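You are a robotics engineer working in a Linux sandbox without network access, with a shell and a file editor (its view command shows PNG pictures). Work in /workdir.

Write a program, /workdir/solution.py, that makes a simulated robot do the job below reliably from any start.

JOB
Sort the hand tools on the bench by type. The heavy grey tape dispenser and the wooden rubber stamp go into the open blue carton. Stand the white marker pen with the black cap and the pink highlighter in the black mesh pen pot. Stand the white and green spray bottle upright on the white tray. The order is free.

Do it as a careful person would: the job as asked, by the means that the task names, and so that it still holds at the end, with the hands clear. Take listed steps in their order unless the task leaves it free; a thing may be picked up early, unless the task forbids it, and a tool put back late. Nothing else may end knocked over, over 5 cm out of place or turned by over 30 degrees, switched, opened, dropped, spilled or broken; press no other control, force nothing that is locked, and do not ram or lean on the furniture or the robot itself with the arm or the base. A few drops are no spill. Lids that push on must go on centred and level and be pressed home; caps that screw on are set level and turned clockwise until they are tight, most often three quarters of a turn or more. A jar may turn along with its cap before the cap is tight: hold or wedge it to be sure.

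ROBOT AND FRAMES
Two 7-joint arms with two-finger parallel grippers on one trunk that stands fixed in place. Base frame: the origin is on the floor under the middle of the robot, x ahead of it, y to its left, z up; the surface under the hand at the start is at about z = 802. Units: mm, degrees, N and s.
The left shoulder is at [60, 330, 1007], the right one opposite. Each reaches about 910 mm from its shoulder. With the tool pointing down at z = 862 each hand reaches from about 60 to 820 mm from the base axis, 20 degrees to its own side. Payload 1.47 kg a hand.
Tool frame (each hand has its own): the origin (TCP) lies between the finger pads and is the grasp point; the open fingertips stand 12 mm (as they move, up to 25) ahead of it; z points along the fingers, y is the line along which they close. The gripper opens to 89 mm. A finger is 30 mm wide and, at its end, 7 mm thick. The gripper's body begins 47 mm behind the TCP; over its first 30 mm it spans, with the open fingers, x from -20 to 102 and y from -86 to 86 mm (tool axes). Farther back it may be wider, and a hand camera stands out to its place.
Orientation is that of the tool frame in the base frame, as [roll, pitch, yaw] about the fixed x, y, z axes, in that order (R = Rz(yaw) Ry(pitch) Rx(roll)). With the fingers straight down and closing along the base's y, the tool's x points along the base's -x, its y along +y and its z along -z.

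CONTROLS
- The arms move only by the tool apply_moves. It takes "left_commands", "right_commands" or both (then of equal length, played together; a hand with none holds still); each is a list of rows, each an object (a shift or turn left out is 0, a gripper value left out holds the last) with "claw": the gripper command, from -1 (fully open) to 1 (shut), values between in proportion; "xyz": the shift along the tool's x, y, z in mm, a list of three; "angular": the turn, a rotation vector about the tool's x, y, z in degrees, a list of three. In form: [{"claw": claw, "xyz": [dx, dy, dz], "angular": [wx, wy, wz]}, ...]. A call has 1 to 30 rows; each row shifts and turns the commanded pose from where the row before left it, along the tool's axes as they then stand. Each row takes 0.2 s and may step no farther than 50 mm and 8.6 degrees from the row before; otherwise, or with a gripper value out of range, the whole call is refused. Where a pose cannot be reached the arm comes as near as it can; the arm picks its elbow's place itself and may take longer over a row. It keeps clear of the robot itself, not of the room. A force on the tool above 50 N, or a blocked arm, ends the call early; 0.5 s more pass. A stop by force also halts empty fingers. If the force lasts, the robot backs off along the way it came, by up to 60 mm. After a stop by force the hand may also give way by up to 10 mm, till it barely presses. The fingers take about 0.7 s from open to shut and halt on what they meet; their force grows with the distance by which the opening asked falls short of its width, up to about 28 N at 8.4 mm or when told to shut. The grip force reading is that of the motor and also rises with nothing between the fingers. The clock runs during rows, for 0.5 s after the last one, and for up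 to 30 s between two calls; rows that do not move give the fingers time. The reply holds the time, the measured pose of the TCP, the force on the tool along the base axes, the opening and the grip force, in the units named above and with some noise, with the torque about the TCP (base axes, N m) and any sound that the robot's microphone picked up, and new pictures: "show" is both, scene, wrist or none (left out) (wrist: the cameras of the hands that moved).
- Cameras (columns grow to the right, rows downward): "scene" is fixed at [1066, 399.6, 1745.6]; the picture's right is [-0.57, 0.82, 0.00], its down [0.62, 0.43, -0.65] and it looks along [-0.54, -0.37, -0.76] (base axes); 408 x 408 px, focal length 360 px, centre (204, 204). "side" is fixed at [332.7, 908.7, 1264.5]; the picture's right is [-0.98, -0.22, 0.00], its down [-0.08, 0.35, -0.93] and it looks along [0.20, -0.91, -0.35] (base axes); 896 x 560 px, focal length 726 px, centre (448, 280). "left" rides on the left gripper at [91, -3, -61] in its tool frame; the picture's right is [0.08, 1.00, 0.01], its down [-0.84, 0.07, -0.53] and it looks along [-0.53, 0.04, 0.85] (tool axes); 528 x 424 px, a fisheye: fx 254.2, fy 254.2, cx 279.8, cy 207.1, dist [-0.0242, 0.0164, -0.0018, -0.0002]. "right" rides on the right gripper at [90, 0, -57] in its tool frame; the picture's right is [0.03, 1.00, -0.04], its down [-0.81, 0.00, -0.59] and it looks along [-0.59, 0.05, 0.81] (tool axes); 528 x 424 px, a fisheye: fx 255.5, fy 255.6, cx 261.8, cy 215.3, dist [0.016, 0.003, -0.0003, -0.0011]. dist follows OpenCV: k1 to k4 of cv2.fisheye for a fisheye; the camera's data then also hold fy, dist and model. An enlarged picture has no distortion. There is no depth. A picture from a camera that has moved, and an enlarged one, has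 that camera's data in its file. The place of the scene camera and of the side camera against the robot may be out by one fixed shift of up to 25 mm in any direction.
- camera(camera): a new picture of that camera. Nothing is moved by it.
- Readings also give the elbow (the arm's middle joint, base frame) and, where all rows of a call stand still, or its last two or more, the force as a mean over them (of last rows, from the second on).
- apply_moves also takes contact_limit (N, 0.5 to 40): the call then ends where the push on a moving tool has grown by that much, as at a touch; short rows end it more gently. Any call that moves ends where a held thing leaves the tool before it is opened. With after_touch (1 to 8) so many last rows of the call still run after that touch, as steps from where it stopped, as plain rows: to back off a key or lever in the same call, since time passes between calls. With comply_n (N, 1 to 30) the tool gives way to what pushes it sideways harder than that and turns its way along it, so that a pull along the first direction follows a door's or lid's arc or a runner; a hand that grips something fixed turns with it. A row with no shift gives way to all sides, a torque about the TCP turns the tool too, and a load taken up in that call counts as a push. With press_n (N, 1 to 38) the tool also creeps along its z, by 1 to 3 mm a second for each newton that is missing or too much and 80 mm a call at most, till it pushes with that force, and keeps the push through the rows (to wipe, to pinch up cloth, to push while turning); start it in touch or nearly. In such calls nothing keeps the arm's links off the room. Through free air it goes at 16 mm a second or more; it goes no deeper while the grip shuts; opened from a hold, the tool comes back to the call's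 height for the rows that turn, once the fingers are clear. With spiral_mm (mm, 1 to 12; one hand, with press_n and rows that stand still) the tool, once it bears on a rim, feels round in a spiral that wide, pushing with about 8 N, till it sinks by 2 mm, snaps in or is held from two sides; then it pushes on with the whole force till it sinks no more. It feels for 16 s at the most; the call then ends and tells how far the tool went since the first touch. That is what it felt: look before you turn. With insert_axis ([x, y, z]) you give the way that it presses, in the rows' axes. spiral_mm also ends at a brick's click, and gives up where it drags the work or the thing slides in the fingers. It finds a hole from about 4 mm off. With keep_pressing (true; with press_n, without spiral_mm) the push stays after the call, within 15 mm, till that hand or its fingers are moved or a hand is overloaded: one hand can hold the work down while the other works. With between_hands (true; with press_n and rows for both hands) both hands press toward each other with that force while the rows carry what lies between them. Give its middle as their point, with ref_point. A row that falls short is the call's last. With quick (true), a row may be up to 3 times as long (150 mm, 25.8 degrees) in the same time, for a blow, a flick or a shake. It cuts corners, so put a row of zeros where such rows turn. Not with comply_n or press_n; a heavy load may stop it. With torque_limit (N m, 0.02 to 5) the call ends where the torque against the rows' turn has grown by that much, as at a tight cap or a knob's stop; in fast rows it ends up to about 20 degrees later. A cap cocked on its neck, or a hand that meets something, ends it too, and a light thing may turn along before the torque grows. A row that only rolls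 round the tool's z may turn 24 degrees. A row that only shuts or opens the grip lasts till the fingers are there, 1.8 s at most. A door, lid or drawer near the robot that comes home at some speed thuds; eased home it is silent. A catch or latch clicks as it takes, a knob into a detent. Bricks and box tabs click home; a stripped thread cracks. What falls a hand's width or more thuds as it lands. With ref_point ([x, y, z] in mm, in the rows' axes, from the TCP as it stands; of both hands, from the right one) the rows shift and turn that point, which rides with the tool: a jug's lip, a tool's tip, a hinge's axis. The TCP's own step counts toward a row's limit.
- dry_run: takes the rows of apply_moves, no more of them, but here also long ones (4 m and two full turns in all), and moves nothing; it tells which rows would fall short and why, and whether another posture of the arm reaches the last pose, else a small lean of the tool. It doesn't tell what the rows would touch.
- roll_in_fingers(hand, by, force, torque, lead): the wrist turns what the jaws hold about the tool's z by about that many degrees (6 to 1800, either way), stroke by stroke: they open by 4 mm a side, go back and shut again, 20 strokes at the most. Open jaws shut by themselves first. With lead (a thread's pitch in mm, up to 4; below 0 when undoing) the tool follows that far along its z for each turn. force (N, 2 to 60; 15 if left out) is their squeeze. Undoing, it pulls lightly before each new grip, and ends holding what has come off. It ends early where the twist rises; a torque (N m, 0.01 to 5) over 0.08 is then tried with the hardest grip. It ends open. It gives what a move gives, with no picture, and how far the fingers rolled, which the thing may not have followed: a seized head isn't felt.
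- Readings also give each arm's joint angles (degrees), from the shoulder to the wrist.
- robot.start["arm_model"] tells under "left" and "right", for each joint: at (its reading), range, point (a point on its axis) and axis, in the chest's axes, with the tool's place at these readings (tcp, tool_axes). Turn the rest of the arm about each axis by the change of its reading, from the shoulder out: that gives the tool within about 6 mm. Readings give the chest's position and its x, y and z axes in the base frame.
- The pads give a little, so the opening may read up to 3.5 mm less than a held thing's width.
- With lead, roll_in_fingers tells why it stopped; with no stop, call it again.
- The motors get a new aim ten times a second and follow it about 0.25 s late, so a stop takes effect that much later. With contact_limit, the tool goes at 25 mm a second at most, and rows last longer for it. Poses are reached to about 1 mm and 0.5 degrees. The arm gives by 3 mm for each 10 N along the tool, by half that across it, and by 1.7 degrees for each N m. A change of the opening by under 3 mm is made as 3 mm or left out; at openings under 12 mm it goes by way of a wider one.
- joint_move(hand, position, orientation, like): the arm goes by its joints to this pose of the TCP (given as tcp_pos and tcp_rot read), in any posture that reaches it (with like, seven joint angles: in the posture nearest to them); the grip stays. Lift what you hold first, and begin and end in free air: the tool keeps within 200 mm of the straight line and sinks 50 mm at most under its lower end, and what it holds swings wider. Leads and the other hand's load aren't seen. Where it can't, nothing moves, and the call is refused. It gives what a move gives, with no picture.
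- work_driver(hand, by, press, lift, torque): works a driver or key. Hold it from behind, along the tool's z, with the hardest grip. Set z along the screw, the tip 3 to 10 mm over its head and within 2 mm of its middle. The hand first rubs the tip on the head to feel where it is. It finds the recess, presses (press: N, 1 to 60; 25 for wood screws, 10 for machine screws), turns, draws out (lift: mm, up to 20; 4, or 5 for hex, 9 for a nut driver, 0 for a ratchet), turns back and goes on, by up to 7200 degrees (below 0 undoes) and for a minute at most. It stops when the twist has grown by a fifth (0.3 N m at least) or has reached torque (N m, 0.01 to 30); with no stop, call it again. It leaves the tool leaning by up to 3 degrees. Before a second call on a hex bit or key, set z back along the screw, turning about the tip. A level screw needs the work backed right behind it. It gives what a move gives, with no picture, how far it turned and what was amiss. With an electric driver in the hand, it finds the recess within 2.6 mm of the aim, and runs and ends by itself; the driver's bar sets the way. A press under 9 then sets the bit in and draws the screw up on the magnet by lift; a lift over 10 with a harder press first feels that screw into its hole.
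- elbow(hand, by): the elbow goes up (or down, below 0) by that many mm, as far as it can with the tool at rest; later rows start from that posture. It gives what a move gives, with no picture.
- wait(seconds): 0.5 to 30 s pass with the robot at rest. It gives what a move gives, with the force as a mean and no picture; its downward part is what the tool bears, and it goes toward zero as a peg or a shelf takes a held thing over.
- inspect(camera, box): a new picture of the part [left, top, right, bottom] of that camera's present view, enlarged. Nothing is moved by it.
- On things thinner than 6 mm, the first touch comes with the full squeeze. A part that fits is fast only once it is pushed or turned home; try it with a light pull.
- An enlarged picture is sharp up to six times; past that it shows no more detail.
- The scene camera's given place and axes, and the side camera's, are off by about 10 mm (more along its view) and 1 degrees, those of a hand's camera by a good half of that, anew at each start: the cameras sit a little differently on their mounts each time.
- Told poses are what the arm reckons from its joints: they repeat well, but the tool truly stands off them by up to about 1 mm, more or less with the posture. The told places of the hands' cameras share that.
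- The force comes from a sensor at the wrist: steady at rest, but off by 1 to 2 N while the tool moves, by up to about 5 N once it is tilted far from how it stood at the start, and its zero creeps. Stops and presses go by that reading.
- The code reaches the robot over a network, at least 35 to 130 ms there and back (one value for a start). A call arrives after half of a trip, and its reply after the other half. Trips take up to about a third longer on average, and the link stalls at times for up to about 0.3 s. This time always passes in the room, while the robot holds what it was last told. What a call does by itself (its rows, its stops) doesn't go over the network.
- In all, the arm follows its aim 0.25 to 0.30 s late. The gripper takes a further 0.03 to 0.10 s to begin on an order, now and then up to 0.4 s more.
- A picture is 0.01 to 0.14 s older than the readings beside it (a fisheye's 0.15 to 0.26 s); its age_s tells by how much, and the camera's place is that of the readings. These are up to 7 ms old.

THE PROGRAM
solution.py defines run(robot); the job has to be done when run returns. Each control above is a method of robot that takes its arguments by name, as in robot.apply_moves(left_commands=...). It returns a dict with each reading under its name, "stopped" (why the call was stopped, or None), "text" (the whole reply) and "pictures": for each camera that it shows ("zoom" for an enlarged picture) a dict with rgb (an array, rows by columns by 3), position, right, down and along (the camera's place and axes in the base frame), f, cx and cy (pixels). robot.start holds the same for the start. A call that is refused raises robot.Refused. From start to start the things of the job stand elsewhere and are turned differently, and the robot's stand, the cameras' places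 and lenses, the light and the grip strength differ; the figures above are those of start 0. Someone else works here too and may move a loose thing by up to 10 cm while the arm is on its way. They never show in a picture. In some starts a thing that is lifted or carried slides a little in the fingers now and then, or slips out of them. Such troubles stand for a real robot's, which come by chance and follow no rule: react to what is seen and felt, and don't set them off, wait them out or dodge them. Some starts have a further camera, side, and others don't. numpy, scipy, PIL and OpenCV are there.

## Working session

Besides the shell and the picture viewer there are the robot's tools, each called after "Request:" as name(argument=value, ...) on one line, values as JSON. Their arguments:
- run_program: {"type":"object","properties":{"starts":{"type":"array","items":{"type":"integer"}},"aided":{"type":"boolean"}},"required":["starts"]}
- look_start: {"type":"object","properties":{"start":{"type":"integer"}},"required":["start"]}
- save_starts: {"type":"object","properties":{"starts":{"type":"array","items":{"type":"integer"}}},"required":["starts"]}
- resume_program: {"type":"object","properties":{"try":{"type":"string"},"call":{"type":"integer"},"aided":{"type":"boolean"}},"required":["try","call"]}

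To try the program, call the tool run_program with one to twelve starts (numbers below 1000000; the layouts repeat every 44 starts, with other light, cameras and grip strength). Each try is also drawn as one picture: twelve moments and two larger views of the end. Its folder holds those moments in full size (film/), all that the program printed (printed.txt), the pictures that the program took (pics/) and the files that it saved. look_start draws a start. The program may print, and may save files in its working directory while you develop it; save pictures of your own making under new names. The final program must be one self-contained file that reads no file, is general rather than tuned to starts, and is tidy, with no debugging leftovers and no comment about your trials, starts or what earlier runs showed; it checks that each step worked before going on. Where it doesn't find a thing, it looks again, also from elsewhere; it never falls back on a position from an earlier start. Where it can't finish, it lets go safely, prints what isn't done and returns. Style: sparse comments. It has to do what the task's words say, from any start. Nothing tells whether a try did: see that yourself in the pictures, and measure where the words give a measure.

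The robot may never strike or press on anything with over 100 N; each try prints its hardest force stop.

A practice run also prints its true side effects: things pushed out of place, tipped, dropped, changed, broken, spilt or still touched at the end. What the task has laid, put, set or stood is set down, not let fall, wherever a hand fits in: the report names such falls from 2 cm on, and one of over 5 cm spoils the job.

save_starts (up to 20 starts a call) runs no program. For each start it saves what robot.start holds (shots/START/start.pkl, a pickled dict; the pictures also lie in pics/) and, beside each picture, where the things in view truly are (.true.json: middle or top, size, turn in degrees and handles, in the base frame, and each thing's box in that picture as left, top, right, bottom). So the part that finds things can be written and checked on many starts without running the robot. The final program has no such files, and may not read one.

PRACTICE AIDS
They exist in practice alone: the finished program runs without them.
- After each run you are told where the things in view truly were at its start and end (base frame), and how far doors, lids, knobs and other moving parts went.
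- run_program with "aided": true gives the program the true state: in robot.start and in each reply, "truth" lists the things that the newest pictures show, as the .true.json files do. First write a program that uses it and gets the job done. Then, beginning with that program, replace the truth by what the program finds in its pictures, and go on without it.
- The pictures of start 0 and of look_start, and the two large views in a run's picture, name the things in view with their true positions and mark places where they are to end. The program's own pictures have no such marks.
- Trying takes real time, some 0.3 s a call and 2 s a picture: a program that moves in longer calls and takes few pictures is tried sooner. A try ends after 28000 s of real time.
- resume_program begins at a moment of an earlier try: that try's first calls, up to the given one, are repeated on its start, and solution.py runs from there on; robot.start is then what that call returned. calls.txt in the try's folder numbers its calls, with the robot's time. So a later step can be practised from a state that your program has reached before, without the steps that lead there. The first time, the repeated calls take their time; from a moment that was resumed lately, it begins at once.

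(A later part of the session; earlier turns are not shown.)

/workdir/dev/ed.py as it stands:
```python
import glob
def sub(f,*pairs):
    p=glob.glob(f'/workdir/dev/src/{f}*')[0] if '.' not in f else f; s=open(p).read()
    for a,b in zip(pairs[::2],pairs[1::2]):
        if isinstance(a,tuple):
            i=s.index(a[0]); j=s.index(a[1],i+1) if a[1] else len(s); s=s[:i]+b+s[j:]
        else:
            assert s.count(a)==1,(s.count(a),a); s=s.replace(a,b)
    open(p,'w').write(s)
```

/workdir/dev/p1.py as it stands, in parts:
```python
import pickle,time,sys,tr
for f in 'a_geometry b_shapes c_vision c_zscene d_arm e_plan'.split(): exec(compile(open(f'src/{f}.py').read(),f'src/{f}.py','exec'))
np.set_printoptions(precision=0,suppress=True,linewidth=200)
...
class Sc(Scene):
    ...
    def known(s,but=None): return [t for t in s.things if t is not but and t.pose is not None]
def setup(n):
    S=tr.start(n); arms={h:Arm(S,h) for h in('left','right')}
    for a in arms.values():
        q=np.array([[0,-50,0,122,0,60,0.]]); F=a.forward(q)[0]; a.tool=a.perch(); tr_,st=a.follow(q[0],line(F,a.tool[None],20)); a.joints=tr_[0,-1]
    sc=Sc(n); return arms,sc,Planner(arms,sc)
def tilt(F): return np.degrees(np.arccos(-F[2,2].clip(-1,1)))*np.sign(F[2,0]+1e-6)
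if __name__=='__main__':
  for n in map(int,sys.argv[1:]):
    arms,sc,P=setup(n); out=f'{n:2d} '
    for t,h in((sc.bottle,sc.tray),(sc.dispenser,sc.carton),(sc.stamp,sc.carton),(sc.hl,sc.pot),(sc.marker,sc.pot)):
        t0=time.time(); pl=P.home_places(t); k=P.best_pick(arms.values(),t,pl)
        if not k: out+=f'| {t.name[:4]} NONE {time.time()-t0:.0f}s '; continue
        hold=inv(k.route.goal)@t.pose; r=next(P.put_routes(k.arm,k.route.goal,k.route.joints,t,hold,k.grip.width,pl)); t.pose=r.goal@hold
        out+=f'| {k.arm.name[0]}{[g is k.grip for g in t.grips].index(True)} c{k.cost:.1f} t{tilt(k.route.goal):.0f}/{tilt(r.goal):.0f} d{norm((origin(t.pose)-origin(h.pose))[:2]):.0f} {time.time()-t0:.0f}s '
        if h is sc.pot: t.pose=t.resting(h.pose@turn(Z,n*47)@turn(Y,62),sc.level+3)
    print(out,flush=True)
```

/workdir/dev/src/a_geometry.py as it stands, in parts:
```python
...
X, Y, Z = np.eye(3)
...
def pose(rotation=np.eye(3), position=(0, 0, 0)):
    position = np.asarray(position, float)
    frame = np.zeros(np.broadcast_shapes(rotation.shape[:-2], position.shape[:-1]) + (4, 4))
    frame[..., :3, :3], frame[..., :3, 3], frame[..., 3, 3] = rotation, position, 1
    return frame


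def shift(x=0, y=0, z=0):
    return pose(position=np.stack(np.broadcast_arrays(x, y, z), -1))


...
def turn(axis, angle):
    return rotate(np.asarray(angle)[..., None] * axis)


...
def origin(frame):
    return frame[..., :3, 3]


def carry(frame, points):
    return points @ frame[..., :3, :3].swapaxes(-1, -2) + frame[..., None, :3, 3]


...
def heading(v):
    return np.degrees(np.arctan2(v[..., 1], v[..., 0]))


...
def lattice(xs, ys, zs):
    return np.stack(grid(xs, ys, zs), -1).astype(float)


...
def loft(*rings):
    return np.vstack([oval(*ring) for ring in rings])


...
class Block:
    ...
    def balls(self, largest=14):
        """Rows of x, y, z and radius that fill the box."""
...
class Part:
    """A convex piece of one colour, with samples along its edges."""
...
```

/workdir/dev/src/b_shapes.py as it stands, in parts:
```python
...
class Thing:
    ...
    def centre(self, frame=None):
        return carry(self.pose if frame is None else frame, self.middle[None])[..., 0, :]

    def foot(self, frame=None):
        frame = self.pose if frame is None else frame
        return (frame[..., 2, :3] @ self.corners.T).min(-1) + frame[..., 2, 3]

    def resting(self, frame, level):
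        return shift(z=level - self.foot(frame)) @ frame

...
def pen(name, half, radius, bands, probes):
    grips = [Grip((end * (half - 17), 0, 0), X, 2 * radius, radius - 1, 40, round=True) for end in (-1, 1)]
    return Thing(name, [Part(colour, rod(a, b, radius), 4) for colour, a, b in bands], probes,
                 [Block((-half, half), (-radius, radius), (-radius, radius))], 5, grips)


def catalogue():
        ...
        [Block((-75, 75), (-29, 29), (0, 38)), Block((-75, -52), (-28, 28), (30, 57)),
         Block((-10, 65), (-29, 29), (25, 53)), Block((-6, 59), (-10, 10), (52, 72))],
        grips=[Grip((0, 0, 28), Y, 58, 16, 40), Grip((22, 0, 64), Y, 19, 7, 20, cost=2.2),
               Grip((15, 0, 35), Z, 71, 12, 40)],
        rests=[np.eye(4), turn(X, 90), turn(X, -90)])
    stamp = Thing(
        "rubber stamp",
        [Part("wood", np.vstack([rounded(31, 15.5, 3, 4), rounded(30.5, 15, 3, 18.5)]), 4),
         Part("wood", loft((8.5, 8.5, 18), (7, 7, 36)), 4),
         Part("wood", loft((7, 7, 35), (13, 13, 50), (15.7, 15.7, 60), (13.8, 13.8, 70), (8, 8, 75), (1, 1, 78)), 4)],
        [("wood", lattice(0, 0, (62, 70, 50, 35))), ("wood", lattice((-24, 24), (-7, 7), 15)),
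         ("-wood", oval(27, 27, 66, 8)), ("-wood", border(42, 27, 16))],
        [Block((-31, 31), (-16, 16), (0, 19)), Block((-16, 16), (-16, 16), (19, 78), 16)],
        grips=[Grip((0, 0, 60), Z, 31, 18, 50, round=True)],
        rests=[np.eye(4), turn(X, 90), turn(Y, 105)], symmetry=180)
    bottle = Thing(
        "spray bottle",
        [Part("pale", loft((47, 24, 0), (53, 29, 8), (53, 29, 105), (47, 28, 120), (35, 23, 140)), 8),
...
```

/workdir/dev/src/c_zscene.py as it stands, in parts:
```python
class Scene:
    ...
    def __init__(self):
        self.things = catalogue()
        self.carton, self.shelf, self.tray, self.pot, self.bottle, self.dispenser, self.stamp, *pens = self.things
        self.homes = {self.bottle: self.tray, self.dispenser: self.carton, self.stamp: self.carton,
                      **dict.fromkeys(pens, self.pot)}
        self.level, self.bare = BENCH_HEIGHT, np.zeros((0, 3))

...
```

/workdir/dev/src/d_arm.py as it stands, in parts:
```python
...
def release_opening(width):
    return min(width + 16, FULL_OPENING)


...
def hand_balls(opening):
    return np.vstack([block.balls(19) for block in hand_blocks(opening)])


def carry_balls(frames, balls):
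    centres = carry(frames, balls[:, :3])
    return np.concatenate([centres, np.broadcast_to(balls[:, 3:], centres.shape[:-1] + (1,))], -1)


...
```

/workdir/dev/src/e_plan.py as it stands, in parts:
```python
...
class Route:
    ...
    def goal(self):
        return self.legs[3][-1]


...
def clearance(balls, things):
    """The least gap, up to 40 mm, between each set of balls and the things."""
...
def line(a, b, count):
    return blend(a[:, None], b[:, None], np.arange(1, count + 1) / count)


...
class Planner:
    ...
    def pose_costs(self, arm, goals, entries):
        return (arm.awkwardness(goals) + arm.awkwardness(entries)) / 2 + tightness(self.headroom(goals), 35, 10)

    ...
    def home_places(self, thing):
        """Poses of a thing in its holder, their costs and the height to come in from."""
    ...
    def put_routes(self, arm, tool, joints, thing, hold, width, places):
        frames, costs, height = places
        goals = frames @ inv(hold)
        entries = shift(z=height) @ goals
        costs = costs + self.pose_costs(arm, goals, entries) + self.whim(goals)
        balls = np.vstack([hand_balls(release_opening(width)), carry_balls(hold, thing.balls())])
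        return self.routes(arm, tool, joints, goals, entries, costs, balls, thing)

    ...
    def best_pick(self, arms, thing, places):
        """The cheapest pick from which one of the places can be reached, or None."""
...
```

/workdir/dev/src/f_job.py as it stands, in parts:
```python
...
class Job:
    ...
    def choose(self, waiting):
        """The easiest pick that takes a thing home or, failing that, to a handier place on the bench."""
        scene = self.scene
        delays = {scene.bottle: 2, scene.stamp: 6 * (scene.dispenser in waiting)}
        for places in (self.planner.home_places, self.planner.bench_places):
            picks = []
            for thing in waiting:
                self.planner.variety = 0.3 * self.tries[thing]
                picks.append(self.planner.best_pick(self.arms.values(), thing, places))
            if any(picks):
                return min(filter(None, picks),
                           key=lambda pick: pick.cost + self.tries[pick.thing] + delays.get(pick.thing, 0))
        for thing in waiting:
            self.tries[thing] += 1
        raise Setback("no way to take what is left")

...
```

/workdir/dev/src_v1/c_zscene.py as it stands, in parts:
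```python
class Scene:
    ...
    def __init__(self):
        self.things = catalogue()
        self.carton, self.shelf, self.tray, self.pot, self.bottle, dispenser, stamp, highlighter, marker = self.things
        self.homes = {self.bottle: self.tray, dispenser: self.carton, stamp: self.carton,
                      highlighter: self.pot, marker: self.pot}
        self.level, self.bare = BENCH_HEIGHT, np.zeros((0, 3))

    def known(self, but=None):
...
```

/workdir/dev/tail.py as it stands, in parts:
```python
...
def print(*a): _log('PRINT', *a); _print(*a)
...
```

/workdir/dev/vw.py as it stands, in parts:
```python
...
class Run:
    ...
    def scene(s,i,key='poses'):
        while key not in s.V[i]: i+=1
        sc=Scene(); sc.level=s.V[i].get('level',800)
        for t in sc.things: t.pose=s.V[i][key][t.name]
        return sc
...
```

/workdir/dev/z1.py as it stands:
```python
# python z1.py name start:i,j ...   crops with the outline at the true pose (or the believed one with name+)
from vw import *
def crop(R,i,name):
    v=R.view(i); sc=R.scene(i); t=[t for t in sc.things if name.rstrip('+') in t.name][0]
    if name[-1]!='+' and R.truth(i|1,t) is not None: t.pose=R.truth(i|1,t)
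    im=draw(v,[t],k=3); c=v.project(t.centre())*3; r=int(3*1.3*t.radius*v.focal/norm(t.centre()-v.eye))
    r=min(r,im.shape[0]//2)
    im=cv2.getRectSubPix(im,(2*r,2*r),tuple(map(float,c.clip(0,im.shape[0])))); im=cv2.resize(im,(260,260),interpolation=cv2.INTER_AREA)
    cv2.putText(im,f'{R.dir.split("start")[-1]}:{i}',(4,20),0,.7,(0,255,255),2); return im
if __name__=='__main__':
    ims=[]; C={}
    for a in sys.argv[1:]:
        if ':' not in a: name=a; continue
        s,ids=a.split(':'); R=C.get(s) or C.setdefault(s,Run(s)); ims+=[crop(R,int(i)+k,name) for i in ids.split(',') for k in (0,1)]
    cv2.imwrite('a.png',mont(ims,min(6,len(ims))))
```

```bash
cd /workdir/dev; python - <<'E'
from ed import sub
sub('p1.py',"d_arm e_plan'","d_arm e_plan f_job'",("if __name__",''),'''if __name__=='__main__':
  for n in map(int,sys.argv[2:]):
    arms,sc,P=setup(n); out=f'{n:2d} '; J=Job.__new__(Job); J.arms,J.scene,J.planner,J.tries=arms,sc,P,dict.fromkeys(sc.things,0)
    waiting=list(sc.homes); t0=time.time(); b0=sc.bottle.pose
    while waiting:
        try: k=J.choose(waiting)
        except (Setback,ValueError): out+=f'NONE {[t.name for t in waiting]}'; break
        t=k.thing; h=sc.homes[t]; waiting.remove(t)
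        hold=inv(k.route.goal)@t.pose; r=next(P.put_routes(k.arm,k.hoist[-1]@k.route.goal,k.route.joints,t,hold,k.grip.width,P.home_places(t))); t.pose=r.goal@hold
        out+=f'| {t.name.split()[-1][:3]} {k.arm.name[0]}{[g is k.grip for g in t.grips].index(True)} {k.cost:.1f} '+(f'H{t.foot(r.legs[1]@hold).max()-sc.level:.0f} ' if t is sc.bottle else '')
        if h is sc.pot: t.pose=t.resting(h.pose@turn(Z,n*47)@turn(Y,62),sc.level+3)
    out+=f'{time.time()-t0:.0f}s  fallen:'
    rng=np.random.default_rng(n); b=sc.bottle
    for _ in range(int(sys.argv[1])):
        for _ in range(200):
            u=rng.random(); b.pose=b.resting(pose(position=origin(b0)*u+origin(sc.tray.pose)*(1-u))@turn(Z,rng.random()*360)@b.rests[rng.integers(1,5)],sc.level)
            if clearance(carry_balls(b.pose,b.balls()),[sc.tray])<0: b.pose=shift(z=19)@b.pose
            if clearance(carry_balls(b.pose,b.balls()),sc.known(b))>-1 and b.centre()[0]>400: break
        k=P.best_pick(arms.values(),b,P.home_places); out+=f' {k.cost:.1f}' if k else f' NONE{carry(b.pose,205*Z[None])[0,:2]}{heading(b.pose[:3,2]):.0f}'
    print(out,flush=True)
''')
E
export OMP_NUM_THREADS=1; (python p1.py 3 $(seq 0 2 22) > o1.txt 2>&1 & python p1.py 3 $(seq 1 2 25) > o2.txt 2>&1; wait); cat o1.txt o2.txt
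```

```text
 0 | pen r1 1.0 | bot r0 0.7 H36 | dis l0 2.9 | sta l0 0.6 NONE ['highlighter']25s  fallen: 5.9 5.5 0.8
 2 | pen l1 0.3 | dis l0 1.2 | sta l0 0.6 | bot r0 0.9 H36 NONE ['highlighter']23s  fallen: 5.8 3.7 NONE[ 766. -453.]-22
 4 | pen l0 0.3 | dis l0 0.8 | sta l0 0.9 | bot r0 0.9 H36 NONE ['highlighter']24s  fallen: 1.6 3.1 NONE[ 412. -390.]-161
 6 | pen l0 0.6 | dis l0 0.8 | sta l0 0.9 | bot r0 0.3 H36 NONE ['highlighter']22s  fallen: 3.9 5.7 1.7
 8 | pen l1 0.3 | dis l0 1.1 | sta l0 0.6 | bot r0 0.6 H36 NONE ['highlighter']23s  fallen: 6.0 3.5 NONE[717.  82.]68
10 | dis l0 1.0 | pen l1 1.1 | sta l0 1.5 | bot r0 1.0 H36 NONE ['highlighter']24s  fallen: 3.3 NONE[771.  36.]95 NONE[601. -93.]158
12 | pen r1 0.8 | dis l0 0.9 | sta l0 0.4 | bot r0 0.7 H36 NONE ['highlighter']18s  fallen: NONE[ 621. -565.]-109 7.1 NONE[ 512. -270.]151
14 | pen r0 0.5 | bot r0 1.0 H36 | dis l1 5.8 | sta l0 1.7 NONE ['highlighter']21s  fallen: 3.2 1.5 3.7
16 | pen l0 0.4 | bot l0 0.3 H36 | dis l1 3.9 | sta l0 0.5 NONE ['highlighter']22s  fallen: 5.9 NONE[561.  65.]134 NONE[ 635. -139.]-135
18 | pen r0 0.4 | dis r0 1.1 | sta l0 0.3 | bot r0 0.4 H36 NONE ['highlighter']23s  fallen: 4.6 NONE[ 760. -565.]-101 2.0
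20 | pen l1 0.5 | dis l0 1.4 | sta l0 1.4 | bot r0 0.6 H36 NONE ['highlighter']28s  fallen: 2.6 NONE[ 710. -243.]7 4.8
22 | pen r0 0.8 | dis l0 1.0 | sta l0 0.4 | bot r0 0.3 H36 NONE ['highlighter']20s  fallen: 2.5 8.7 1.5
 1 | pen r0 0.5 | dis l0 0.9 | sta l0 1.0 | bot r0 0.4 H36 NONE ['highlighter']23s  fallen: 5.6 6.6 6.0
 3 | pen l0 0.3 | dis l0 2.3 | bot r0 1.0 H36 | sta l0 3.5 NONE ['highlighter']26s  fallen: NONE[ 936. -305.]-5 NONE[ 723. -441.]-56 5.9
 5 | pen l1 0.6 | dis l0 0.8 | sta l0 0.5 | bot r0 1.1 H36 NONE ['highlighter']23s  fallen: 3.8 NONE[ 863. -409.]-71 NONE[888. -52.]57
 7 | pen l1 1.0 | dis l0 1.0 | sta l0 0.5 | bot l0 0.5 H36 NONE ['highlighter']17s  fallen: NONE[ 391. -309.]-127 NONE[805. -70.]18 5.6
 9 | pen l0 0.7 | dis l0 0.8 | sta l0 0.8 | bot r0 1.0 H36 NONE ['highlighter']23s  fallen: 4.8 1.5 1.4
11 | pen r1 0.6 | dis l0 0.7 | sta l0 0.6 | bot r0 0.2 H36 NONE ['highlighter']20s  fallen: NONE[ 770. -101.]90 NONE[ 967. -413.]-37 0.5
13 | pen r0 1.0 | dis l0 1.3 | sta l0 1.5 | bot r0 0.9 H36 NONE ['highlighter']20s  fallen: 3.5 NONE[ 853. -378.]-62 1.6
15 | dis l0 0.7 | pen l1 0.8 | sta l0 1.0 | bot r0 0.7 H36 NONE ['highlighter']23s  fallen: 5.2 5.2 5.8
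17 | dis l0 1.3 | sta l0 1.0 | pen l1 1.3 | bot r0 0.5 H36 NONE ['highlighter']25s  fallen: 5.0 NONE[ 936. -194.]-13 NONE[821.  34.]64
19 | pen r0 0.6 | dis l0 1.1 | sta l0 0.5 | bot r0 1.1 H36 NONE ['highlighter']22s  fallen: 6.3 NONE[1023. -115.]22 3.8
21 | pen r1 0.4 | dis l0 0.8 | sta l0 0.7 | bot r0 0.8 H36 NONE ['highlighter']25s  fallen: 3.7 NONE[ 659. -114.]137 1.1
23 | pen l1 0.6 | bot r0 0.3 H36 | dis l1 4.7 | sta l0 0.3 NONE ['highlighter']21s  fallen: 5.1 5.5 3.7
25 | pen l1 0.5 | dis l1 5.2 | sta l0 0.4 | bot r1 3.4 H36 NONE ['highlighter']17s  fallen: NONE[ 916. -444.]-90 NONE[ 812. -450.]-89 NONE[ 887. -444.]-93
```

Request:
run_program(starts=[14,25,0,2,23,26], aided=true)

```text
start 14: the program ran to its end; ended at 816 s after 592 calls; force stops 0; side effects: none; picture: runs/011_start14/film.png
truly, at the start (base frame, mm): tape dispenser middle [598.0, 337.0, 831.0], turned 168.0 degrees; display carton middle [821.0, 179.0, 850.0], turned -10.0 degrees; rubber stamp middle [535.0, 19.0, 834.0], turned -62.0 degrees; spray bottle middle [456.0, -530.0, 930.0], turned 71.0 degrees; weighing tray top [828.0, -332.0, 798.0], turned 81.0 degrees; marker pen middle [447.0, -201.0, 804.0], turned 129.0 degrees; pen pot middle [830.0, -79.0, 844.0], turned 137.0 degrees; highlighter middle [596.0, -81.0, 804.0], turned -21.0 degrees; bench basket pull handle middle [769.0, 612.0, 1021.0], turned to -0.0 degrees (shut 0.0, open 140.0); spray bottle trigger middle [444.0, -565.0, 1020.0], turned to -0.0 degrees (shut 0.0, open 20.0)
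truly, at the end (base frame, mm): tape dispenser middle [823.0, 194.0, 835.0], turned 169.0 degrees; display carton middle [820.0, 179.0, 850.0], turned -10.0 degrees; rubber stamp middle [849.0, 99.0, 838.0], turned -42.0 degrees; spray bottle middle [828.0, -333.0, 934.0], turned 6.0 degrees; weighing tray top [827.0, -332.0, 798.0], turned 81.0 degrees; marker pen middle [845.0, -78.0, 864.0], turned -179.0 degrees; pen pot middle [831.0, -79.0, 844.0], turned 137.0 degrees; highlighter middle [577.0, -18.0, 804.0], turned -119.0 degrees
truly, parts that move: bench basket pull handle turns from 0 (shut) to 140 (open) degrees: -0 at the start, -0 to -0 on the way, -0 at the end; spray bottle trigger turns from 0 (shut) to 20 (open) degrees: -0 at the start, -0 to -0 on the way, -0 at the end; white ruled notebook cover turns from 0 (shut) to 180 (open) degrees: -0 at the start, -0 to -0 on the way, -0 at the end; scanner power switch turns from -9 (shut) to 9 (open) degrees: 9 at the start, 9 to 9 on the way, 9 at the end; blue grid notebook cover turns from 0 (shut) to 180 (open) degrees: -0 at the start, -0 to -0 on the way, -0 at the end; printer power switch slides from 0 (shut) to 16 (open) mm: 0 at the start, 0 to 0 on the way, 0 at the end; print key slides from 0 (shut) to 3 (open) mm: -0 at the start, -0 to -0 on the way, -0 at the end; green plain notebook cover turns from 0 (shut) to 180 (open) degrees: -0 at the start, -0 to -0 on the way, -0 at the end
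Trying again: the rubber stamp did not come to rest where it should
Trying again: the rubber stamp did not come to rest where it should
Trying again: the rubber stamp did not come to rest where it should
Trying again: the rubber stamp did not come to rest where it should
Trying again: the rubber stamp did not come to rest where it should
Setback: no place to put the rubber stamp
Setback: the highlighter slipped out of the fingers
Setback: the highlighter slipped out of the fingers
Not done: the highlighter was not seen in its place (pen pot).

start 25: the program ran to its end; ended at 707 s after 497 calls; force stops 0; side effects: none; picture: runs/011_start25/film.png
truly, at the start (base frame, mm): tape dispenser middle [472.0, 330.0, 844.0], turned -84.0 degrees; display carton middle [663.0, 307.0, 863.0], turned -84.0 degrees; rubber stamp middle [445.0, 41.0, 847.0], turned 109.0 degrees; spray bottle middle [485.0, -264.0, 943.0], turned -31.0 degrees; weighing tray top [998.0, -234.0, 811.0], turned 11.0 degrees; marker pen middle [516.0, 67.0, 817.0], turned -75.0 degrees; pen pot middle [711.0, 55.0, 857.0], turned 46.0 degrees; highlighter middle [745.0, -231.0, 816.0], turned 77.0 degrees; spray bottle trigger middle [453.0, -246.0, 1033.0], turned to -0.0 degrees (shut 0.0, open 20.0)
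truly, at the end (base frame, mm): tape dispenser middle [664.0, 308.0, 848.0], turned -39.0 degrees; display carton middle [664.0, 307.0, 863.0], turned -84.0 degrees; rubber stamp middle [575.0, 284.0, 851.0], turned 138.0 degrees; spray bottle middle [928.0, -243.0, 947.0], turned -123.0 degrees; weighing tray top [998.0, -234.0, 811.0], turned 11.0 degrees; marker pen middle [720.0, 45.0, 876.0], turned -46.0 degrees; pen pot middle [712.0, 55.0, 857.0], turned 46.0 degrees; highlighter middle [541.0, 40.0, 816.0], turned 119.0 degrees
truly, parts that move: spray bottle trigger turns from 0 (shut) to 20 (open) degrees: -0 at the start, -0 to -0 on the way, -0 at the end; bench basket front left wheel turns from 0 (shut) to 360 (open) degrees: 0 at the start, 0 to 0 on the way, 0 at the end; bench basket pull handle turns from 0 (shut) to 140 (open) degrees: -0 at the start, -0 to -0 on the way, -0 at the end; bench basket front handle turns from 0 (shut) to 92 (open) degrees: -0 at the start, -0 to -0 on the way, -0 at the end; scanner power switch turns from -9 (shut) to 9 (open) degrees: 9 at the start, 9 to 9 on the way, 9 at the end; blue grid notebook cover turns from 0 (shut) to 180 (open) degrees: -0 at the start, -0 to -0 on the way, -0 at the end; green plain notebook cover turns from 0 (shut) to 180 (open) degrees: -0 at the start, -0 to -0 on the way, -0 at the end; printer power switch slides from 0 (shut) to 16 (open) mm: 0 at the start, 0 to 0 on the way, 0 at the end
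Not done: the highlighter was not seen in its place (pen pot).

start 0: the program ran to its end; ended at 400 s after 243 calls; force stops 0; side effects: none; picture: runs/011_start0/film.png
truly, at the start (base frame, mm): tape dispenser middle [558.0, 368.0, 838.0], turned 124.0 degrees; display carton middle [790.0, 172.0, 857.0], turned 0.0 degrees; rubber stamp middle [459.0, -218.0, 841.0], turned -84.0 degrees; spray bottle middle [419.0, -412.0, 937.0], turned 76.0 degrees; weighing tray top [705.0, -339.0, 805.0], turned 88.0 degrees; marker pen middle [358.0, -321.0, 811.0], turned 90.0 degrees; pen pot middle [736.0, -101.0, 851.0], turned 126.0 degrees; highlighter middle [533.0, -100.0, 810.0], turned -158.0 degrees; spray bottle trigger middle [411.0, -447.0, 1027.0], turned to -0.0 degrees (shut 0.0, open 20.0)
truly, at the end (base frame, mm): tape dispenser middle [791.0, 203.0, 842.0], turned -31.0 degrees; display carton middle [790.0, 171.0, 857.0], turned 0.0 degrees; rubber stamp middle [761.0, 126.0, 845.0], turned -1.0 degrees; spray bottle middle [702.0, -344.0, 941.0], turned 104.0 degrees; weighing tray top [705.0, -339.0, 805.0], turned 88.0 degrees; marker pen middle [739.0, -96.0, 867.0], turned 39.0 degrees; pen pot middle [736.0, -100.0, 851.0], turned 126.0 degrees; highlighter middle [753.0, -102.0, 866.0], turned -178.0 degrees
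truly, parts that move: spray bottle trigger turns from 0 (shut) to 20 (open) degrees: -0 at the start, -0 to -0 on the way, -0 at the end; scanner power switch turns from -9 (shut) to 9 (open) degrees: 9 at the start, 9 to 9 on the way, 9 at the end; white ruled notebook cover turns from 0 (shut) to 180 (open) degrees: -0 at the start, -0 to -0 on the way, -0 at the end; blue grid notebook cover turns from 0 (shut) to 180 (open) degrees: -0 at the start, -0 to -0 on the way, -0 at the end; bench basket front left wheel turns from 0 (shut) to 360 (open) degrees: 0 at the start, 0 to 0 on the way, 0 at the end; bench basket pull handle turns from 0 (shut) to 140 (open) degrees: -0 at the start, -0 to -0 on the way, -0 at the end; bench basket front handle turns from 0 (shut) to 92 (open) degrees: -0 at the start, -0 to -0 on the way, -0 at the end; green plain notebook cover turns from 0 (shut) to 180 (open) degrees: -0 at the start, -0 to -0 on the way, -0 at the end

start 2: the program ran to its end; ended at 689 s after 495 calls; force stops 0; side effects: none; picture: runs/011_start2/film.png
truly, at the start (base frame, mm): tape dispenser middle [423.0, 324.0, 841.0], turned -100.0 degrees; display carton middle [716.0, 276.0, 860.0], turned -89.0 degrees; rubber stamp middle [458.0, -95.0, 844.0], turned -16.0 degrees; spray bottle middle [520.0, -412.0, 940.0], turned 73.0 degrees; weighing tray top [726.0, -277.0, 808.0], turned -100.0 degrees; marker pen middle [485.0, -13.0, 814.0], turned -23.0 degrees; pen pot middle [716.0, -9.0, 854.0], turned -157.0 degrees; highlighter middle [480.0, -207.0, 813.0], turned -104.0 degrees; spray bottle trigger middle [510.0, -447.0, 1030.0], turned to -0.0 degrees (shut 0.0, open 20.0)
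truly, at the end (base frame, mm): tape dispenser middle [688.0, 276.0, 845.0], turned -134.0 degrees; display carton middle [717.0, 276.0, 860.0], turned -89.0 degrees; rubber stamp middle [777.0, 247.0, 848.0], turned -29.0 degrees; spray bottle middle [728.0, -278.0, 944.0], turned 6.0 degrees; weighing tray top [726.0, -277.0, 808.0], turned -100.0 degrees; marker pen middle [730.0, -8.0, 874.0], turned 5.0 degrees; pen pot middle [717.0, -10.0, 854.0], turned -157.0 degrees; highlighter middle [619.0, -521.0, 814.0], turned 180.0 degrees
truly, parts that move: spray bottle trigger turns from 0 (shut) to 20 (open) degrees: -0 at the start, -0 to -0 on the way, -0 at the end; white ruled notebook cover turns from 0 (shut) to 180 (open) degrees: -0 at the start, -0 to -0 on the way, -0 at the end; scanner power switch turns from -9 (shut) to 9 (open) degrees: 9 at the start, 9 to 9 on the way, 9 at the end; bench basket front left wheel turns from 0 (shut) to 360 (open) degrees: 0 at the start, 0 to 0 on the way, 0 at the end; bench basket pull handle turns from 0 (shut) to 140 (open) degrees: -0 at the start, -0 to -0 on the way, -0 at the end; bench basket front handle turns from 0 (shut) to 92 (open) degrees: -0 at the start, -0 to -0 on the way, -0 at the end; blue grid notebook cover turns from 0 (shut) to 180 (open) degrees: -0 at the start, -0 to -0 on the way, -0 at the end; printer power switch slides from 0 (shut) to 16 (open) mm: 0 at the start, 0 to 0 on the way, 0 at the end
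Not done: the highlighter was not seen in its place (pen pot).

start 23: the program ran to its end; ended at 672 s after 485 calls; force stops 0; side effects: none; picture: runs/011_start23/film.png
truly, at the start (base frame, mm): tape dispenser middle [417.0, 293.0, 836.0], turned 81.0 degrees; display carton middle [624.0, 230.0, 855.0], turned -80.0 degrees; rubber stamp middle [479.0, -5.0, 839.0], turned 67.0 degrees; spray bottle middle [520.0, -415.0, 935.0], turned -7.0 degrees; weighing tray top [718.0, -169.0, 803.0], turned -95.0 degrees; marker pen middle [391.0, -32.0, 810.0], turned -81.0 degrees; pen pot middle [689.0, 66.0, 849.0], turned 1.0 degrees; highlighter middle [506.0, -82.0, 809.0], turned 159.0 degrees; spray bottle trigger middle [483.0, -410.0, 1026.0], turned to -0.0 degrees (shut 0.0, open 20.0)
truly, at the end (base frame, mm): tape dispenser middle [580.0, 219.0, 840.0], turned 55.0 degrees; display carton middle [624.0, 230.0, 855.0], turned -80.0 degrees; rubber stamp middle [658.0, 206.0, 843.0], turned 70.0 degrees; spray bottle middle [716.0, -167.0, 939.0], turned 11.0 degrees; weighing tray top [718.0, -169.0, 803.0], turned -95.0 degrees; marker pen middle [695.0, 53.0, 869.0], turned -61.0 degrees; pen pot middle [689.0, 66.0, 849.0], turned 1.0 degrees; highlighter middle [421.0, -241.0, 809.0], turned 150.0 degrees
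truly, parts that move: spray bottle trigger turns from 0 (shut) to 20 (open) degrees: -0 at the start, -0 to -0 on the way, -0 at the end; bench basket front left wheel turns from 0 (shut) to 360 (open) degrees: 0 at the start, 0 to 0 on the way, 0 at the end; scanner power switch turns from -9 (shut) to 9 (open) degrees: 9 at the start, 9 to 9 on the way, 9 at the end; printer power switch slides from 0 (shut) to 16 (open) mm: 0 at the start, 0 to 0 on the way, 0 at the end; white ruled notebook cover turns from 0 (shut) to 180 (open) degrees: -0 at the start, -0 to -0 on the way, -0 at the end; blue grid notebook cover turns from 0 (shut) to 180 (open) degrees: -0 at the start, -0 to -0 on the way, -0 at the end; bench basket pull handle turns from 0 (shut) to 140 (open) degrees: -0 at the start, -0 to -0 on the way, -0 at the end; bench basket front handle turns from 0 (shut) to 92 (open) degrees: -0 at the start, -0 to -0 on the way, -0 at the end
Setback: the highlighter slipped out of the fingers
Not done: the highlighter was not seen in its place (pen pot).

start 26: the program ran to its end; ended at 746 s after 530 calls; force stops 0; side effects: none; picture: runs/011_start26/film.png
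truly, at the start (base frame, mm): tape dispenser middle [551.0, 196.0, 828.0], turned -111.0 degrees; display carton middle [726.0, 171.0, 847.0], turned 162.0 degrees; rubber stamp middle [509.0, -61.0, 831.0], turned 12.0 degrees; spray bottle middle [476.0, -441.0, 927.0], turned -65.0 degrees; weighing tray top [711.0, -333.0, 795.0], turned 90.0 degrees; marker pen middle [492.0, -187.0, 801.0], turned 86.0 degrees; pen pot middle [864.0, -45.0, 841.0], turned -97.0 degrees; highlighter middle [400.0, -73.0, 801.0], turned -91.0 degrees; spray bottle trigger middle [461.0, -407.0, 1017.0], turned to -0.0 degrees (shut 0.0, open 20.0)
truly, at the end (base frame, mm): tape dispenser middle [724.0, 171.0, 832.0], turned -169.0 degrees; display carton middle [726.0, 171.0, 847.0], turned 162.0 degrees; rubber stamp middle [720.0, 234.0, 835.0], turned -2.0 degrees; spray bottle middle [712.0, -334.0, 931.0], turned -44.0 degrees; weighing tray top [711.0, -333.0, 795.0], turned 90.0 degrees; marker pen middle [878.0, -40.0, 861.0], turned 49.0 degrees; pen pot middle [864.0, -45.0, 841.0], turned -96.0 degrees; highlighter middle [499.0, -120.0, 801.0], turned -92.0 degrees
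truly, parts that move: spray bottle trigger turns from 0 (shut) to 20 (open) degrees: -0 at the start, -0 to -0 on the way, -0 at the end; printer power switch slides from 0 (shut) to 16 (open) mm: 0 at the start, 0 to 0 on the way, 0 at the end; scanner power switch turns from -9 (shut) to 9 (open) degrees: 9 at the start, 9 to 9 on the way, 9 at the end; blue grid notebook cover turns from 0 (shut) to 180 (open) degrees: -0 at the start, -0 to -0 on the way, -0 at the end; green plain notebook cover turns from 0 (shut) to 180 (open) degrees: -0 at the start, -0 to -0 on the way, -0 at the end; bench basket front left wheel turns from 0 (shut) to 360 (open) degrees: 0 at the start, 0 to 0 on the way, 0 at the end; bench basket pull handle turns from 0 (shut) to 140 (open) degrees: -0 at the start, -0 to -0 on the way, -0 at the end; bench basket front handle turns from 0 (shut) to 92 (open) degrees: -0 at the start, -0 to -0 on the way, -0 at the end
Not done: the highlighter was not seen in its place (pen pot).
```

```bash
cd /workdir/runs; grep -n -m2 -B16 'PRINT Trying' 011_start14/log.txt | cut -c1-210; grep -n -B8 -A12 -m1 'no place' 011_start14/log.txt | cut -c1-200
```

```text
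233-  GRASPED weight 0.60
234-   view 54 left
235-   view 55 right
236-  hold [0.53, 0.47] moved 12.72 rot [-0.1 -3.2  0.1] err [ 2.6 -0.9 10.5] yaw 0 ttilt 0
237-      > l 281.10 apply 7  [532.6  21.1 984.8] q [ 26   0   8 126  -4  24   6] F [-0.1 -0.2 -0.5] [0.0, -0.01, 0.01] w 31.10 21.10 
238-      > l 284.60 apply 15  [832.8 104.1 983. ] q [  9  53   9  49   9  49 -31] F [ 0.1 -0.1 -0.6] [0.0, 0.02, 0.01] w 31.10 20.70 
239-      > l 285.80 apply 3  [833.2 105.3 978.8] q [  9  53   9  49   9  48 -31] F [-0.1 -0.2 -0.6] [0.0, -0.03, 0.03] w 31.10 20.60 
240-  travelled 1.57 tilt 33.43
241-   view 56 left
242-   view 57 right
243-  hold [0.39, 0.42] moved 1.61 rot [-0.1 -0.9 -0.1] err [ 2.2 -1.7 13.2] yaw -0 ttilt 4
244-  TRACK carton True [0.88] moved 1.85 err [1.2 0.6 2.3] yaw -0 ttilt 0
245-      > l 288.40 apply 3  [831.  105.6 979.3] q [  8  52  10  50  10  48 -32] F [ 0.  -0.2 -0.7] [0.0, -0.01, 0.02] w 31.10 21.40 
246-      > l 294.10 apply 10 5.30 [831.4 104.8 865.8] q [  9  57   9  60  13  33 -37] F [-0.3  0.   0.4] [0.01, 0.0, 0.02] w 31.10 21.30 stopped in row 10 (left hand): the force on the tool changed by as much 
247-      > r 295.40 wait 0  [ 330.1 -420.  1319.7] q [ 41 -75 -35 118  -2  73 -36] F [-0.3  0.5 -0.1] [-0.09, -0.11, -0.04] w 88.50 0.00 
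248-      > l 298.00 apply 10  [830.  104.7 979. ] q [ 10  51   8  52  11  47 -32] F [-0.1 -0.2 -0.5] [0.0, 0.0, 0.01] w 31.10 20.40 
249:PRINT Trying again: the rubber stamp did not come to rest where it should
250-   view 58 left
251-   view 59 right
252-  hold [0.39, 0.39] moved 1.75 rot [ 0.1  0.3 -0.2] err [ 1.  -1.3 14.2] yaw -0 ttilt 2
253-      > l 300.30 apply 3  [832.2 104.5 977.6] q [ 10  52   8  50  11  48 -33] F [ 0.3 -0.4 -0.5] [0.03, 0.04, 0.0] w 31.10 20.10 
254-  travelled 1.46 tilt 33.95
255-   view 60 left
256-   view 61 right
257-  hold [0.41, 0.42] moved 2.27 rot [ 0.1  2.3 -0.1] err [ 0.6  0.1 14.3] yaw 1 ttilt 2
258-  TRACK carton True [0.9] moved 0.18 err [1.1 0.5 2.5] yaw -0 ttilt 0
259-      > l 302.90 apply 3  [832.7 103.6 978.1] q [  9  52   8  51  12  47 -33] F [ 0.1  0.  -0.4] [-0.01, 0.03, 0.0] w 31.10 20.80 
260-      > l 308.60 apply 10 5.30 [832.5 103.7 865.4] q [  9  57   9  61  13  32 -37] F [-0.2  0.   0.3] [-0.01, 0.0, 0.02] w 31.10 20.70 stopped in row 10 (left hand): the force on the tool changed by as much
261-      > r 309.90 wait 0  [ 330.1 -420.  1319.7] q [ 41 -75 -35 118  -2  73 -36] F [-0.4  0.4 -0.2] [-0.08, -0.13, -0.05] w 88.50 0.00 
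262-      > l 312.50 apply 10  [832.2 104.1 978.5] q [  9  52   9  51  11  47 -33] F [ 0.  -0.2 -0.4] [0.01, 0.02, 0.01] w 31.10 21.20 
263:PRINT Trying again: the rubber stamp did not come to rest where it should
304-   view 74 left
305-   view 75 right
306-  hold [0.43, 0.42] moved 1.65 rot [-1.2  0.3 -0.4] err [ 2.1  0.8 13.1] yaw -3 ttilt 8
307-      > l 358.60 apply 3  [574.  204.4 881.5] q [  -5    9   25  130  114    1 -124] F [-0.1 -0.3 -0.6] [0.01, -0.01, 0.03] w 30.40 19.30 
308-      > l 360.40 apply 4 5.30 [575.1 203.3 864.1] q [   0   12   19  127  127    2 -138] F [ 0.   0.  -0.1] [-0.02, -0.01, 0.0] w 30.40 20.40 stopped in row 4 (left hand): the force on the tool ch
309-      > r 361.70 wait 0  [ 330.1 -420.  1319.7] q [ 41 -75 -35 118  -2  73 -36] F [-0.4  0.8 -0.3] [-0.09, -0.14, -0.08] w 88.50 0.00 
310-      > l 363.10 apply 4  [573.9 204.2 882.5] q [  -5    8   26  130  112    1 -122] F [ 0.1 -0.2 -0.5] [0.01, 0.03, 0.01] w 30.40 20.40 
311-PRINT Trying again: the rubber stamp did not come to rest where it should
312:PRINT Setback: no place to put the rubber stamp
313-      > l 365.70 apply 18 4.60 [574.9 203.4 863.8] q [  -1   12   20  128  125    2 -136] F [-0.1 -0.1 -0.6] [-0.01, 0.0, 0.01] w 30.40 20.00 stopped in row 10 (left hand): the force on the tool c
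314-      > r 367.00 wait 0  [ 330.1 -420.  1319.7] q [ 41 -75 -35 118  -2  73 -36] F [-0.6  0.5 -0.2] [-0.08, -0.15, -0.06] w 88.50 0.00 
315-      > l 368.20 apply 2  [574.2 204.5 863.7] q [  -2   11   20  128  124    3 -135] F [ 0.  -0.1  0. ] [-0.01, 0.01, 0.01] w 45.80 0.00 
316-      > l 372.00 apply 8 5 [525.  228.3 922.6] q [ -5  -9  23 145  91   8 -98] F [-0.1 -0.1  0.4] [0.01, 0.03, 0.01] w 45.80 0.10 
317-      > l 375.20 apply 13  [ 330.8  418.  1321.2] q [-24 -52 -15 120  37  79 -58] F [ 0.2 -0.1 -0.1] [-0.01, 0.02, -0.01] w 45.80 0.00 
318-      > l 376.40 apply 3  [ 329.9  418.9 1320.5] q [-23 -52 -16 120  37  79 -58] F [ 0.3 -0.4 -0.1] [0.0, 0.02, 0.02] w 45.80 0.10 
319-  travelled 0.01 tilt 58.75
320-      > l 377.70 apply 2  [ 329.9  418.9 1320.5] q [-23 -52 -16 120  37  79 -58] F [ 0.2 -0.2 -0.1] [0.0, 0.02, 0.01] w 88.50 0.00 
321-      > r 379.30 apply 5  [ 329.6 -420.6 1319.9] q [ 26 -70 -26 123  -6  67 -22] F [-0.5  0.2 -0.5] [-0.06, -0.16, -0.02] w 88.50 0.00 
322-      > r 380.50 apply 3  [ 330.  -419.3 1319.9] q [ 26 -70 -26 123  -6  67 -22] F [-0.3  0.5 -0.1] [-0.1, -0.11, -0.04] w 88.50 0.00 
323-  travelled 0.04 tilt 58.75
324-   view 76 left
```

```bash
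cd /workdir/dev; sed -i 's/(260,260)/(SZ,SZ)/; s/^def crop/import os; SZ=int(os.environ.get("SZ",260))\ndef crop/; s/min(6,len(ims))/min(1600\/\/SZ,len(ims))/' z1.py; grep -h -A3 'GRASPED' ../runs/011*/log.txt | grep hold | cut -c1-110 | awk '{ if ($0 ~ /moved ([5-9]|[1-9][0-9]+)\./) print }'; SZ=400 python z1.py stamp 14:50,52,54 stamp+ 14:56
```

```text
  hold [0.53, 0.47] moved 12.72 rot [-0.1 -3.2  0.1] err [ 2.6 -0.9 10.5] yaw 0 ttilt 0
  hold [0.6] moved 7.15 rot [-0.1  2.   0.5] err [1.  3.4 0.4] yaw 0 ttilt 0
  hold [0.65] moved 10.54 rot [-0.2 -3.1  0.1] err [-0.3 -0.1  7.3] yaw 1 ttilt 0
  hold [0.56] moved 6.52 rot [-0.7 -5.  -0.1] err [-0.9 -0.9  1.8] yaw 3 ttilt 0
  hold [0.47, 0.52] moved 6.49 rot [-0.7 -0.2  1.5] err [-2.5  1.9 -3.3] yaw -2 ttilt 0
  hold [0.5, 0.48] moved 6.76 rot [-0.1  2.1  1.2] err [ 0.7 -3.1 -1.2] yaw -1 ttilt 0
  hold [0.44, 0.47] moved 6.41 rot [1.1 1.2 0.1] err [-2.1  3.8 -0.3] yaw -0 ttilt 0
```

View /workdir/dev/a.png

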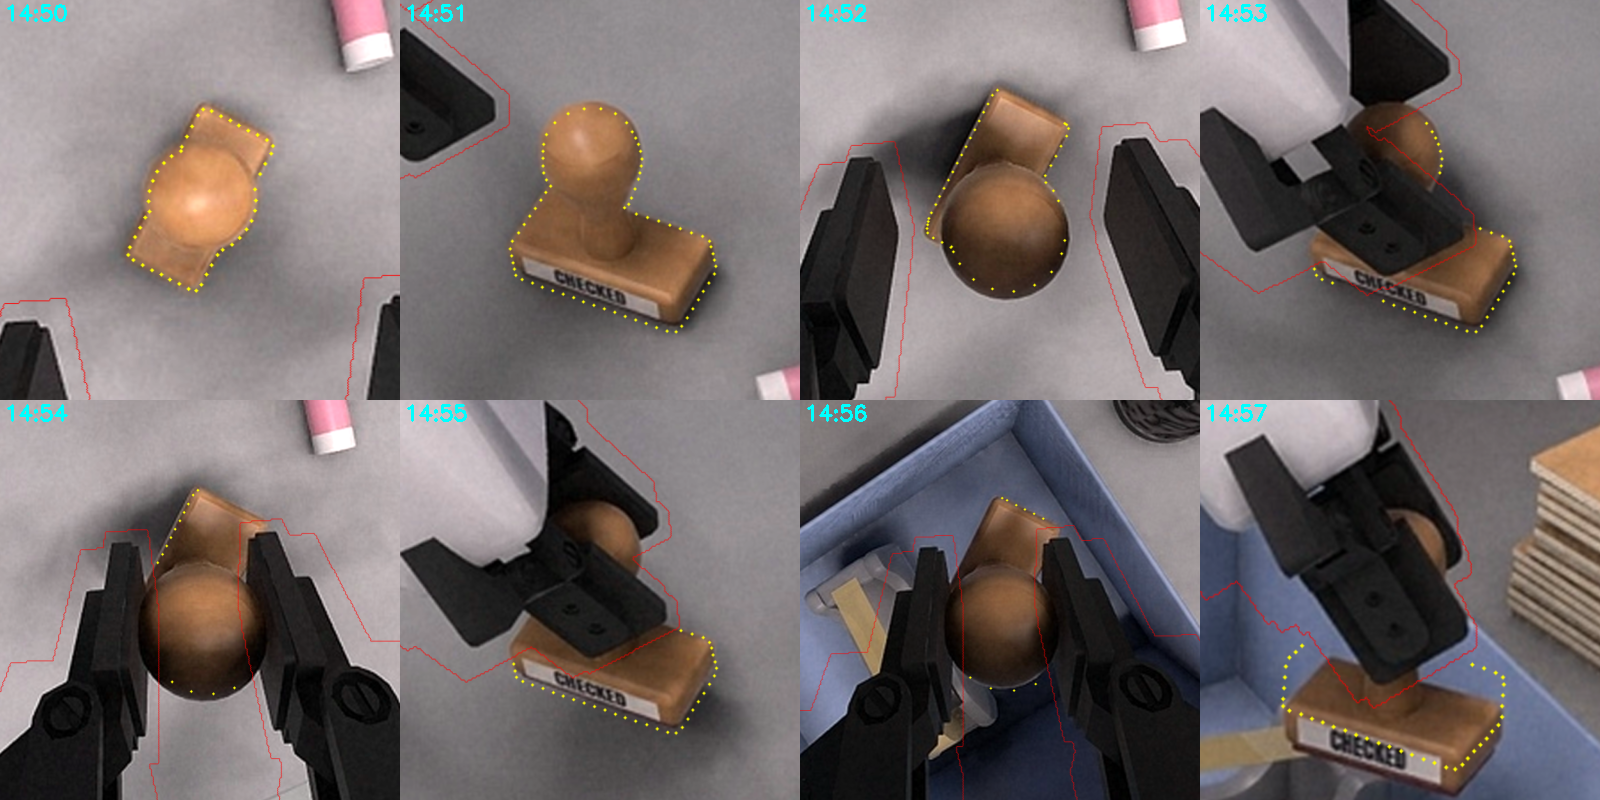

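```bash
cd /workdir/dev; python - <<'E'
from ed import sub
sub('b_shapes','''         Part("wood", loft((8.5, 8.5, 18), (7, 7, 36)), 4),
''','''         Part(None, lattice((-26, 26), (-18, 18), (0, 9)), 60), Part("wood", loft((8.5, 8.5, 18), (7, 7, 36)), 4),
''','half - 17','half - 13')
sub('c_zscene',('        self.carton, self.shelf','        self.level, self.bare'),'''        self.carton, self.shelf, self.tray, self.pot, self.bottle, dispenser, stamp, highlighter, marker = self.things
        self.homes = {self.bottle: self.tray, dispenser: self.carton, stamp: self.carton,
                      highlighter: self.pot, marker: self.pot}
        self.better_after = {stamp: dispenser, marker: highlighter}
''')
sub('f_job',('        scene = self.scene\n        delays','        for places in (self.planner.home'),'''        delays = {thing: 6 * (first in waiting) for thing, first in self.scene.better_after.items()}
        delays[self.scene.bottle] = 2
''')
sub('p1.py','    waiting=list(sc.homes);','    import os\n    if os.environ.get("REV"): sc.better_after={sc.hl:sc.marker,sc.dispenser:sc.stamp}\n    waiting=list(sc.homes);')
E
export OMP_NUM_THREADS=1; python e1.py 011 stamp 0.3; (REV=1 python p1.py 0 0 2 3 9 12 14 25 26 > o1.txt 2>&1 & python p1.py 0 0 2 3 9 12 14 25 26 > o2.txt 2>&1; wait); cat o1.txt o2.txt
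```

```text
rubber stamp    n=30 sup [0.27 0.37 0.61] score [0.21 0.31 0.54] err [1.88 3.57 4.57] flip [0. 0. 0.] wrong [0.01 0.07 0.15]
    low ['26:108 0.29/0.20', '26:96 0.31/0.23', '26:58 0.26/0.24', '26:158 0.37/0.32', '25:42 0.39/0.36'] err ['26:158 5', '25:118 4', '25:94 4'] conf ['26:108 0.00/0.01/0.20', '26:58 0.00/0.03/0.24']
 0 | sta l0 0.4 | pen r1 0.9 | bot r0 0.7 H36 | dis l0 4.8 NONE ['highlighter']21s  fallen:
 2 | sta l0 0.3 | pen l1 0.4 | dis l0 1.6 | bot r0 0.9 H36 NONE ['highlighter']21s  fallen:
 3 | sta l0 0.3 | pen l0 0.4 | bot r0 1.0 H36 | dis l0 7.7 NONE ['highlighter']22s  fallen:
 9 | sta l0 0.3 | pen l0 0.8 | dis l0 1.5 | bot r0 1.0 H36 NONE ['highlighter']21s  fallen:
12 | sta l0 0.2 | pen r1 0.8 | dis l0 2.2 | bot r0 0.7 H36 NONE ['highlighter']18s  fallen:
14 | pen r0 0.5 | sta l0 0.9 | bot r0 1.0 H36 | dis l1 6.2 NONE ['highlighter']20s  fallen:
25 | sta l0 0.2 | pen l1 0.5 | bot r1 3.4 H36 | dis l1 5.6 NONE ['highlighter']15s  fallen:
26 | sta l0 0.3 | pen r1 0.6 | bot r0 0.5 H36 | dis l1 4.6 NONE ['highlighter']19s  fallen:
 0 | hig r0 0.9 | bot r0 0.7 H36 | pen r1 2.4 | dis l0 2.9 | sta l0 0.5 24s  fallen:
 2 | dis l0 1.2 | sta l0 0.6 | hig r0 0.9 | pen l1 2.3 | bot r0 0.9 H36 20s  fallen:
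 3 | hig r0 1.2 | pen l0 2.3 | dis l0 2.3 | sta l0 2.6 | bot r0 1.0 H36 23s  fallen:
 9 | dis l0 0.8 | sta l0 0.7 | hig l0 2.0 | bot r0 1.0 H36 | pen l0 3.6 22s  fallen:
12 | dis l0 0.9 | sta l0 0.4 | hig r1 2.2 | pen r1 2.4 | bot r0 0.7 H36 20s  fallen:
14 | hig r1 1.2 | pen r0 2.3 | bot r0 1.0 H36 | dis l1 5.8 | sta l0 1.1 22s  fallen:
25 | hig r0 2.0 | pen l1 2.5 | dis l1 5.2 | sta l0 0.4 | bot r1 3.3 H36 19s  fallen:
26 | hig r0 1.2 | bot r0 0.5 H36 | pen r0 3.3 | dis l1 4.6 | sta l0 0.3 22s  fallen:
```

```bash
cd /workdir/dev; cat > z2.py <<'E'
from p1 import *
arms,sc,P=setup(2); m,t,h=sc.marker,sc.hl,sc.pot
k=P.best_pick(arms.values(),t,P.home_places); hold=inv(k.route.goal)@t.pose; print(k.cost,tilt(k.route.goal),hold)
for yaw in (0,94,180,270):
    m.pose=m.resting(h.pose@turn(Z,yaw)@turn(Y,62),sc.level+3)
    F,c,H=P.home_places(t); G=F@inv(hold); c2=c+P.pose_costs(k.arm,G,shift(z=H)@G); ok=np.isfinite(c2)
    hb=hand_balls(release_opening(16.4)); G=G[ok]
    g1=clearance(carry_balls(G,hb),[h]); g2=clearance(carry_balls(G,hb),[m]); g3=clearance(carry_balls(line(shift(z=H)@G,G,4),carry_balls(hold,t.balls())),[h,m]).min(1)
    print(yaw,len(F),ok.sum(),(g1>1).sum(),(g2>1).sum(),(g3>1).sum(),((g1>1)&(g2>1)&(g3>1)).sum(),g1.max(initial=-9),np.minimum(g1,g2).max(initial=-9))
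E
python z2.py
```

```text
1.372057599166294 0.0 [[ -1.  -0.   0. -48.]
 [ -0.   1.   0.   0.]
 [ -0.   0.  -1.  18.]
 [  0.   0.   0.   1.]]
0 416 90 0 50 76 0 0.8731729602932496 0.4472769723367298
94 416 80 0 29 64 0 0.8731729602932123 0.6460943434392243
180 416 92 0 5 76 0 0.8731729602932523 0.5615115683745806
270 416 79 0 26 64 0 0.873172960293263 0.5615115683744749
```

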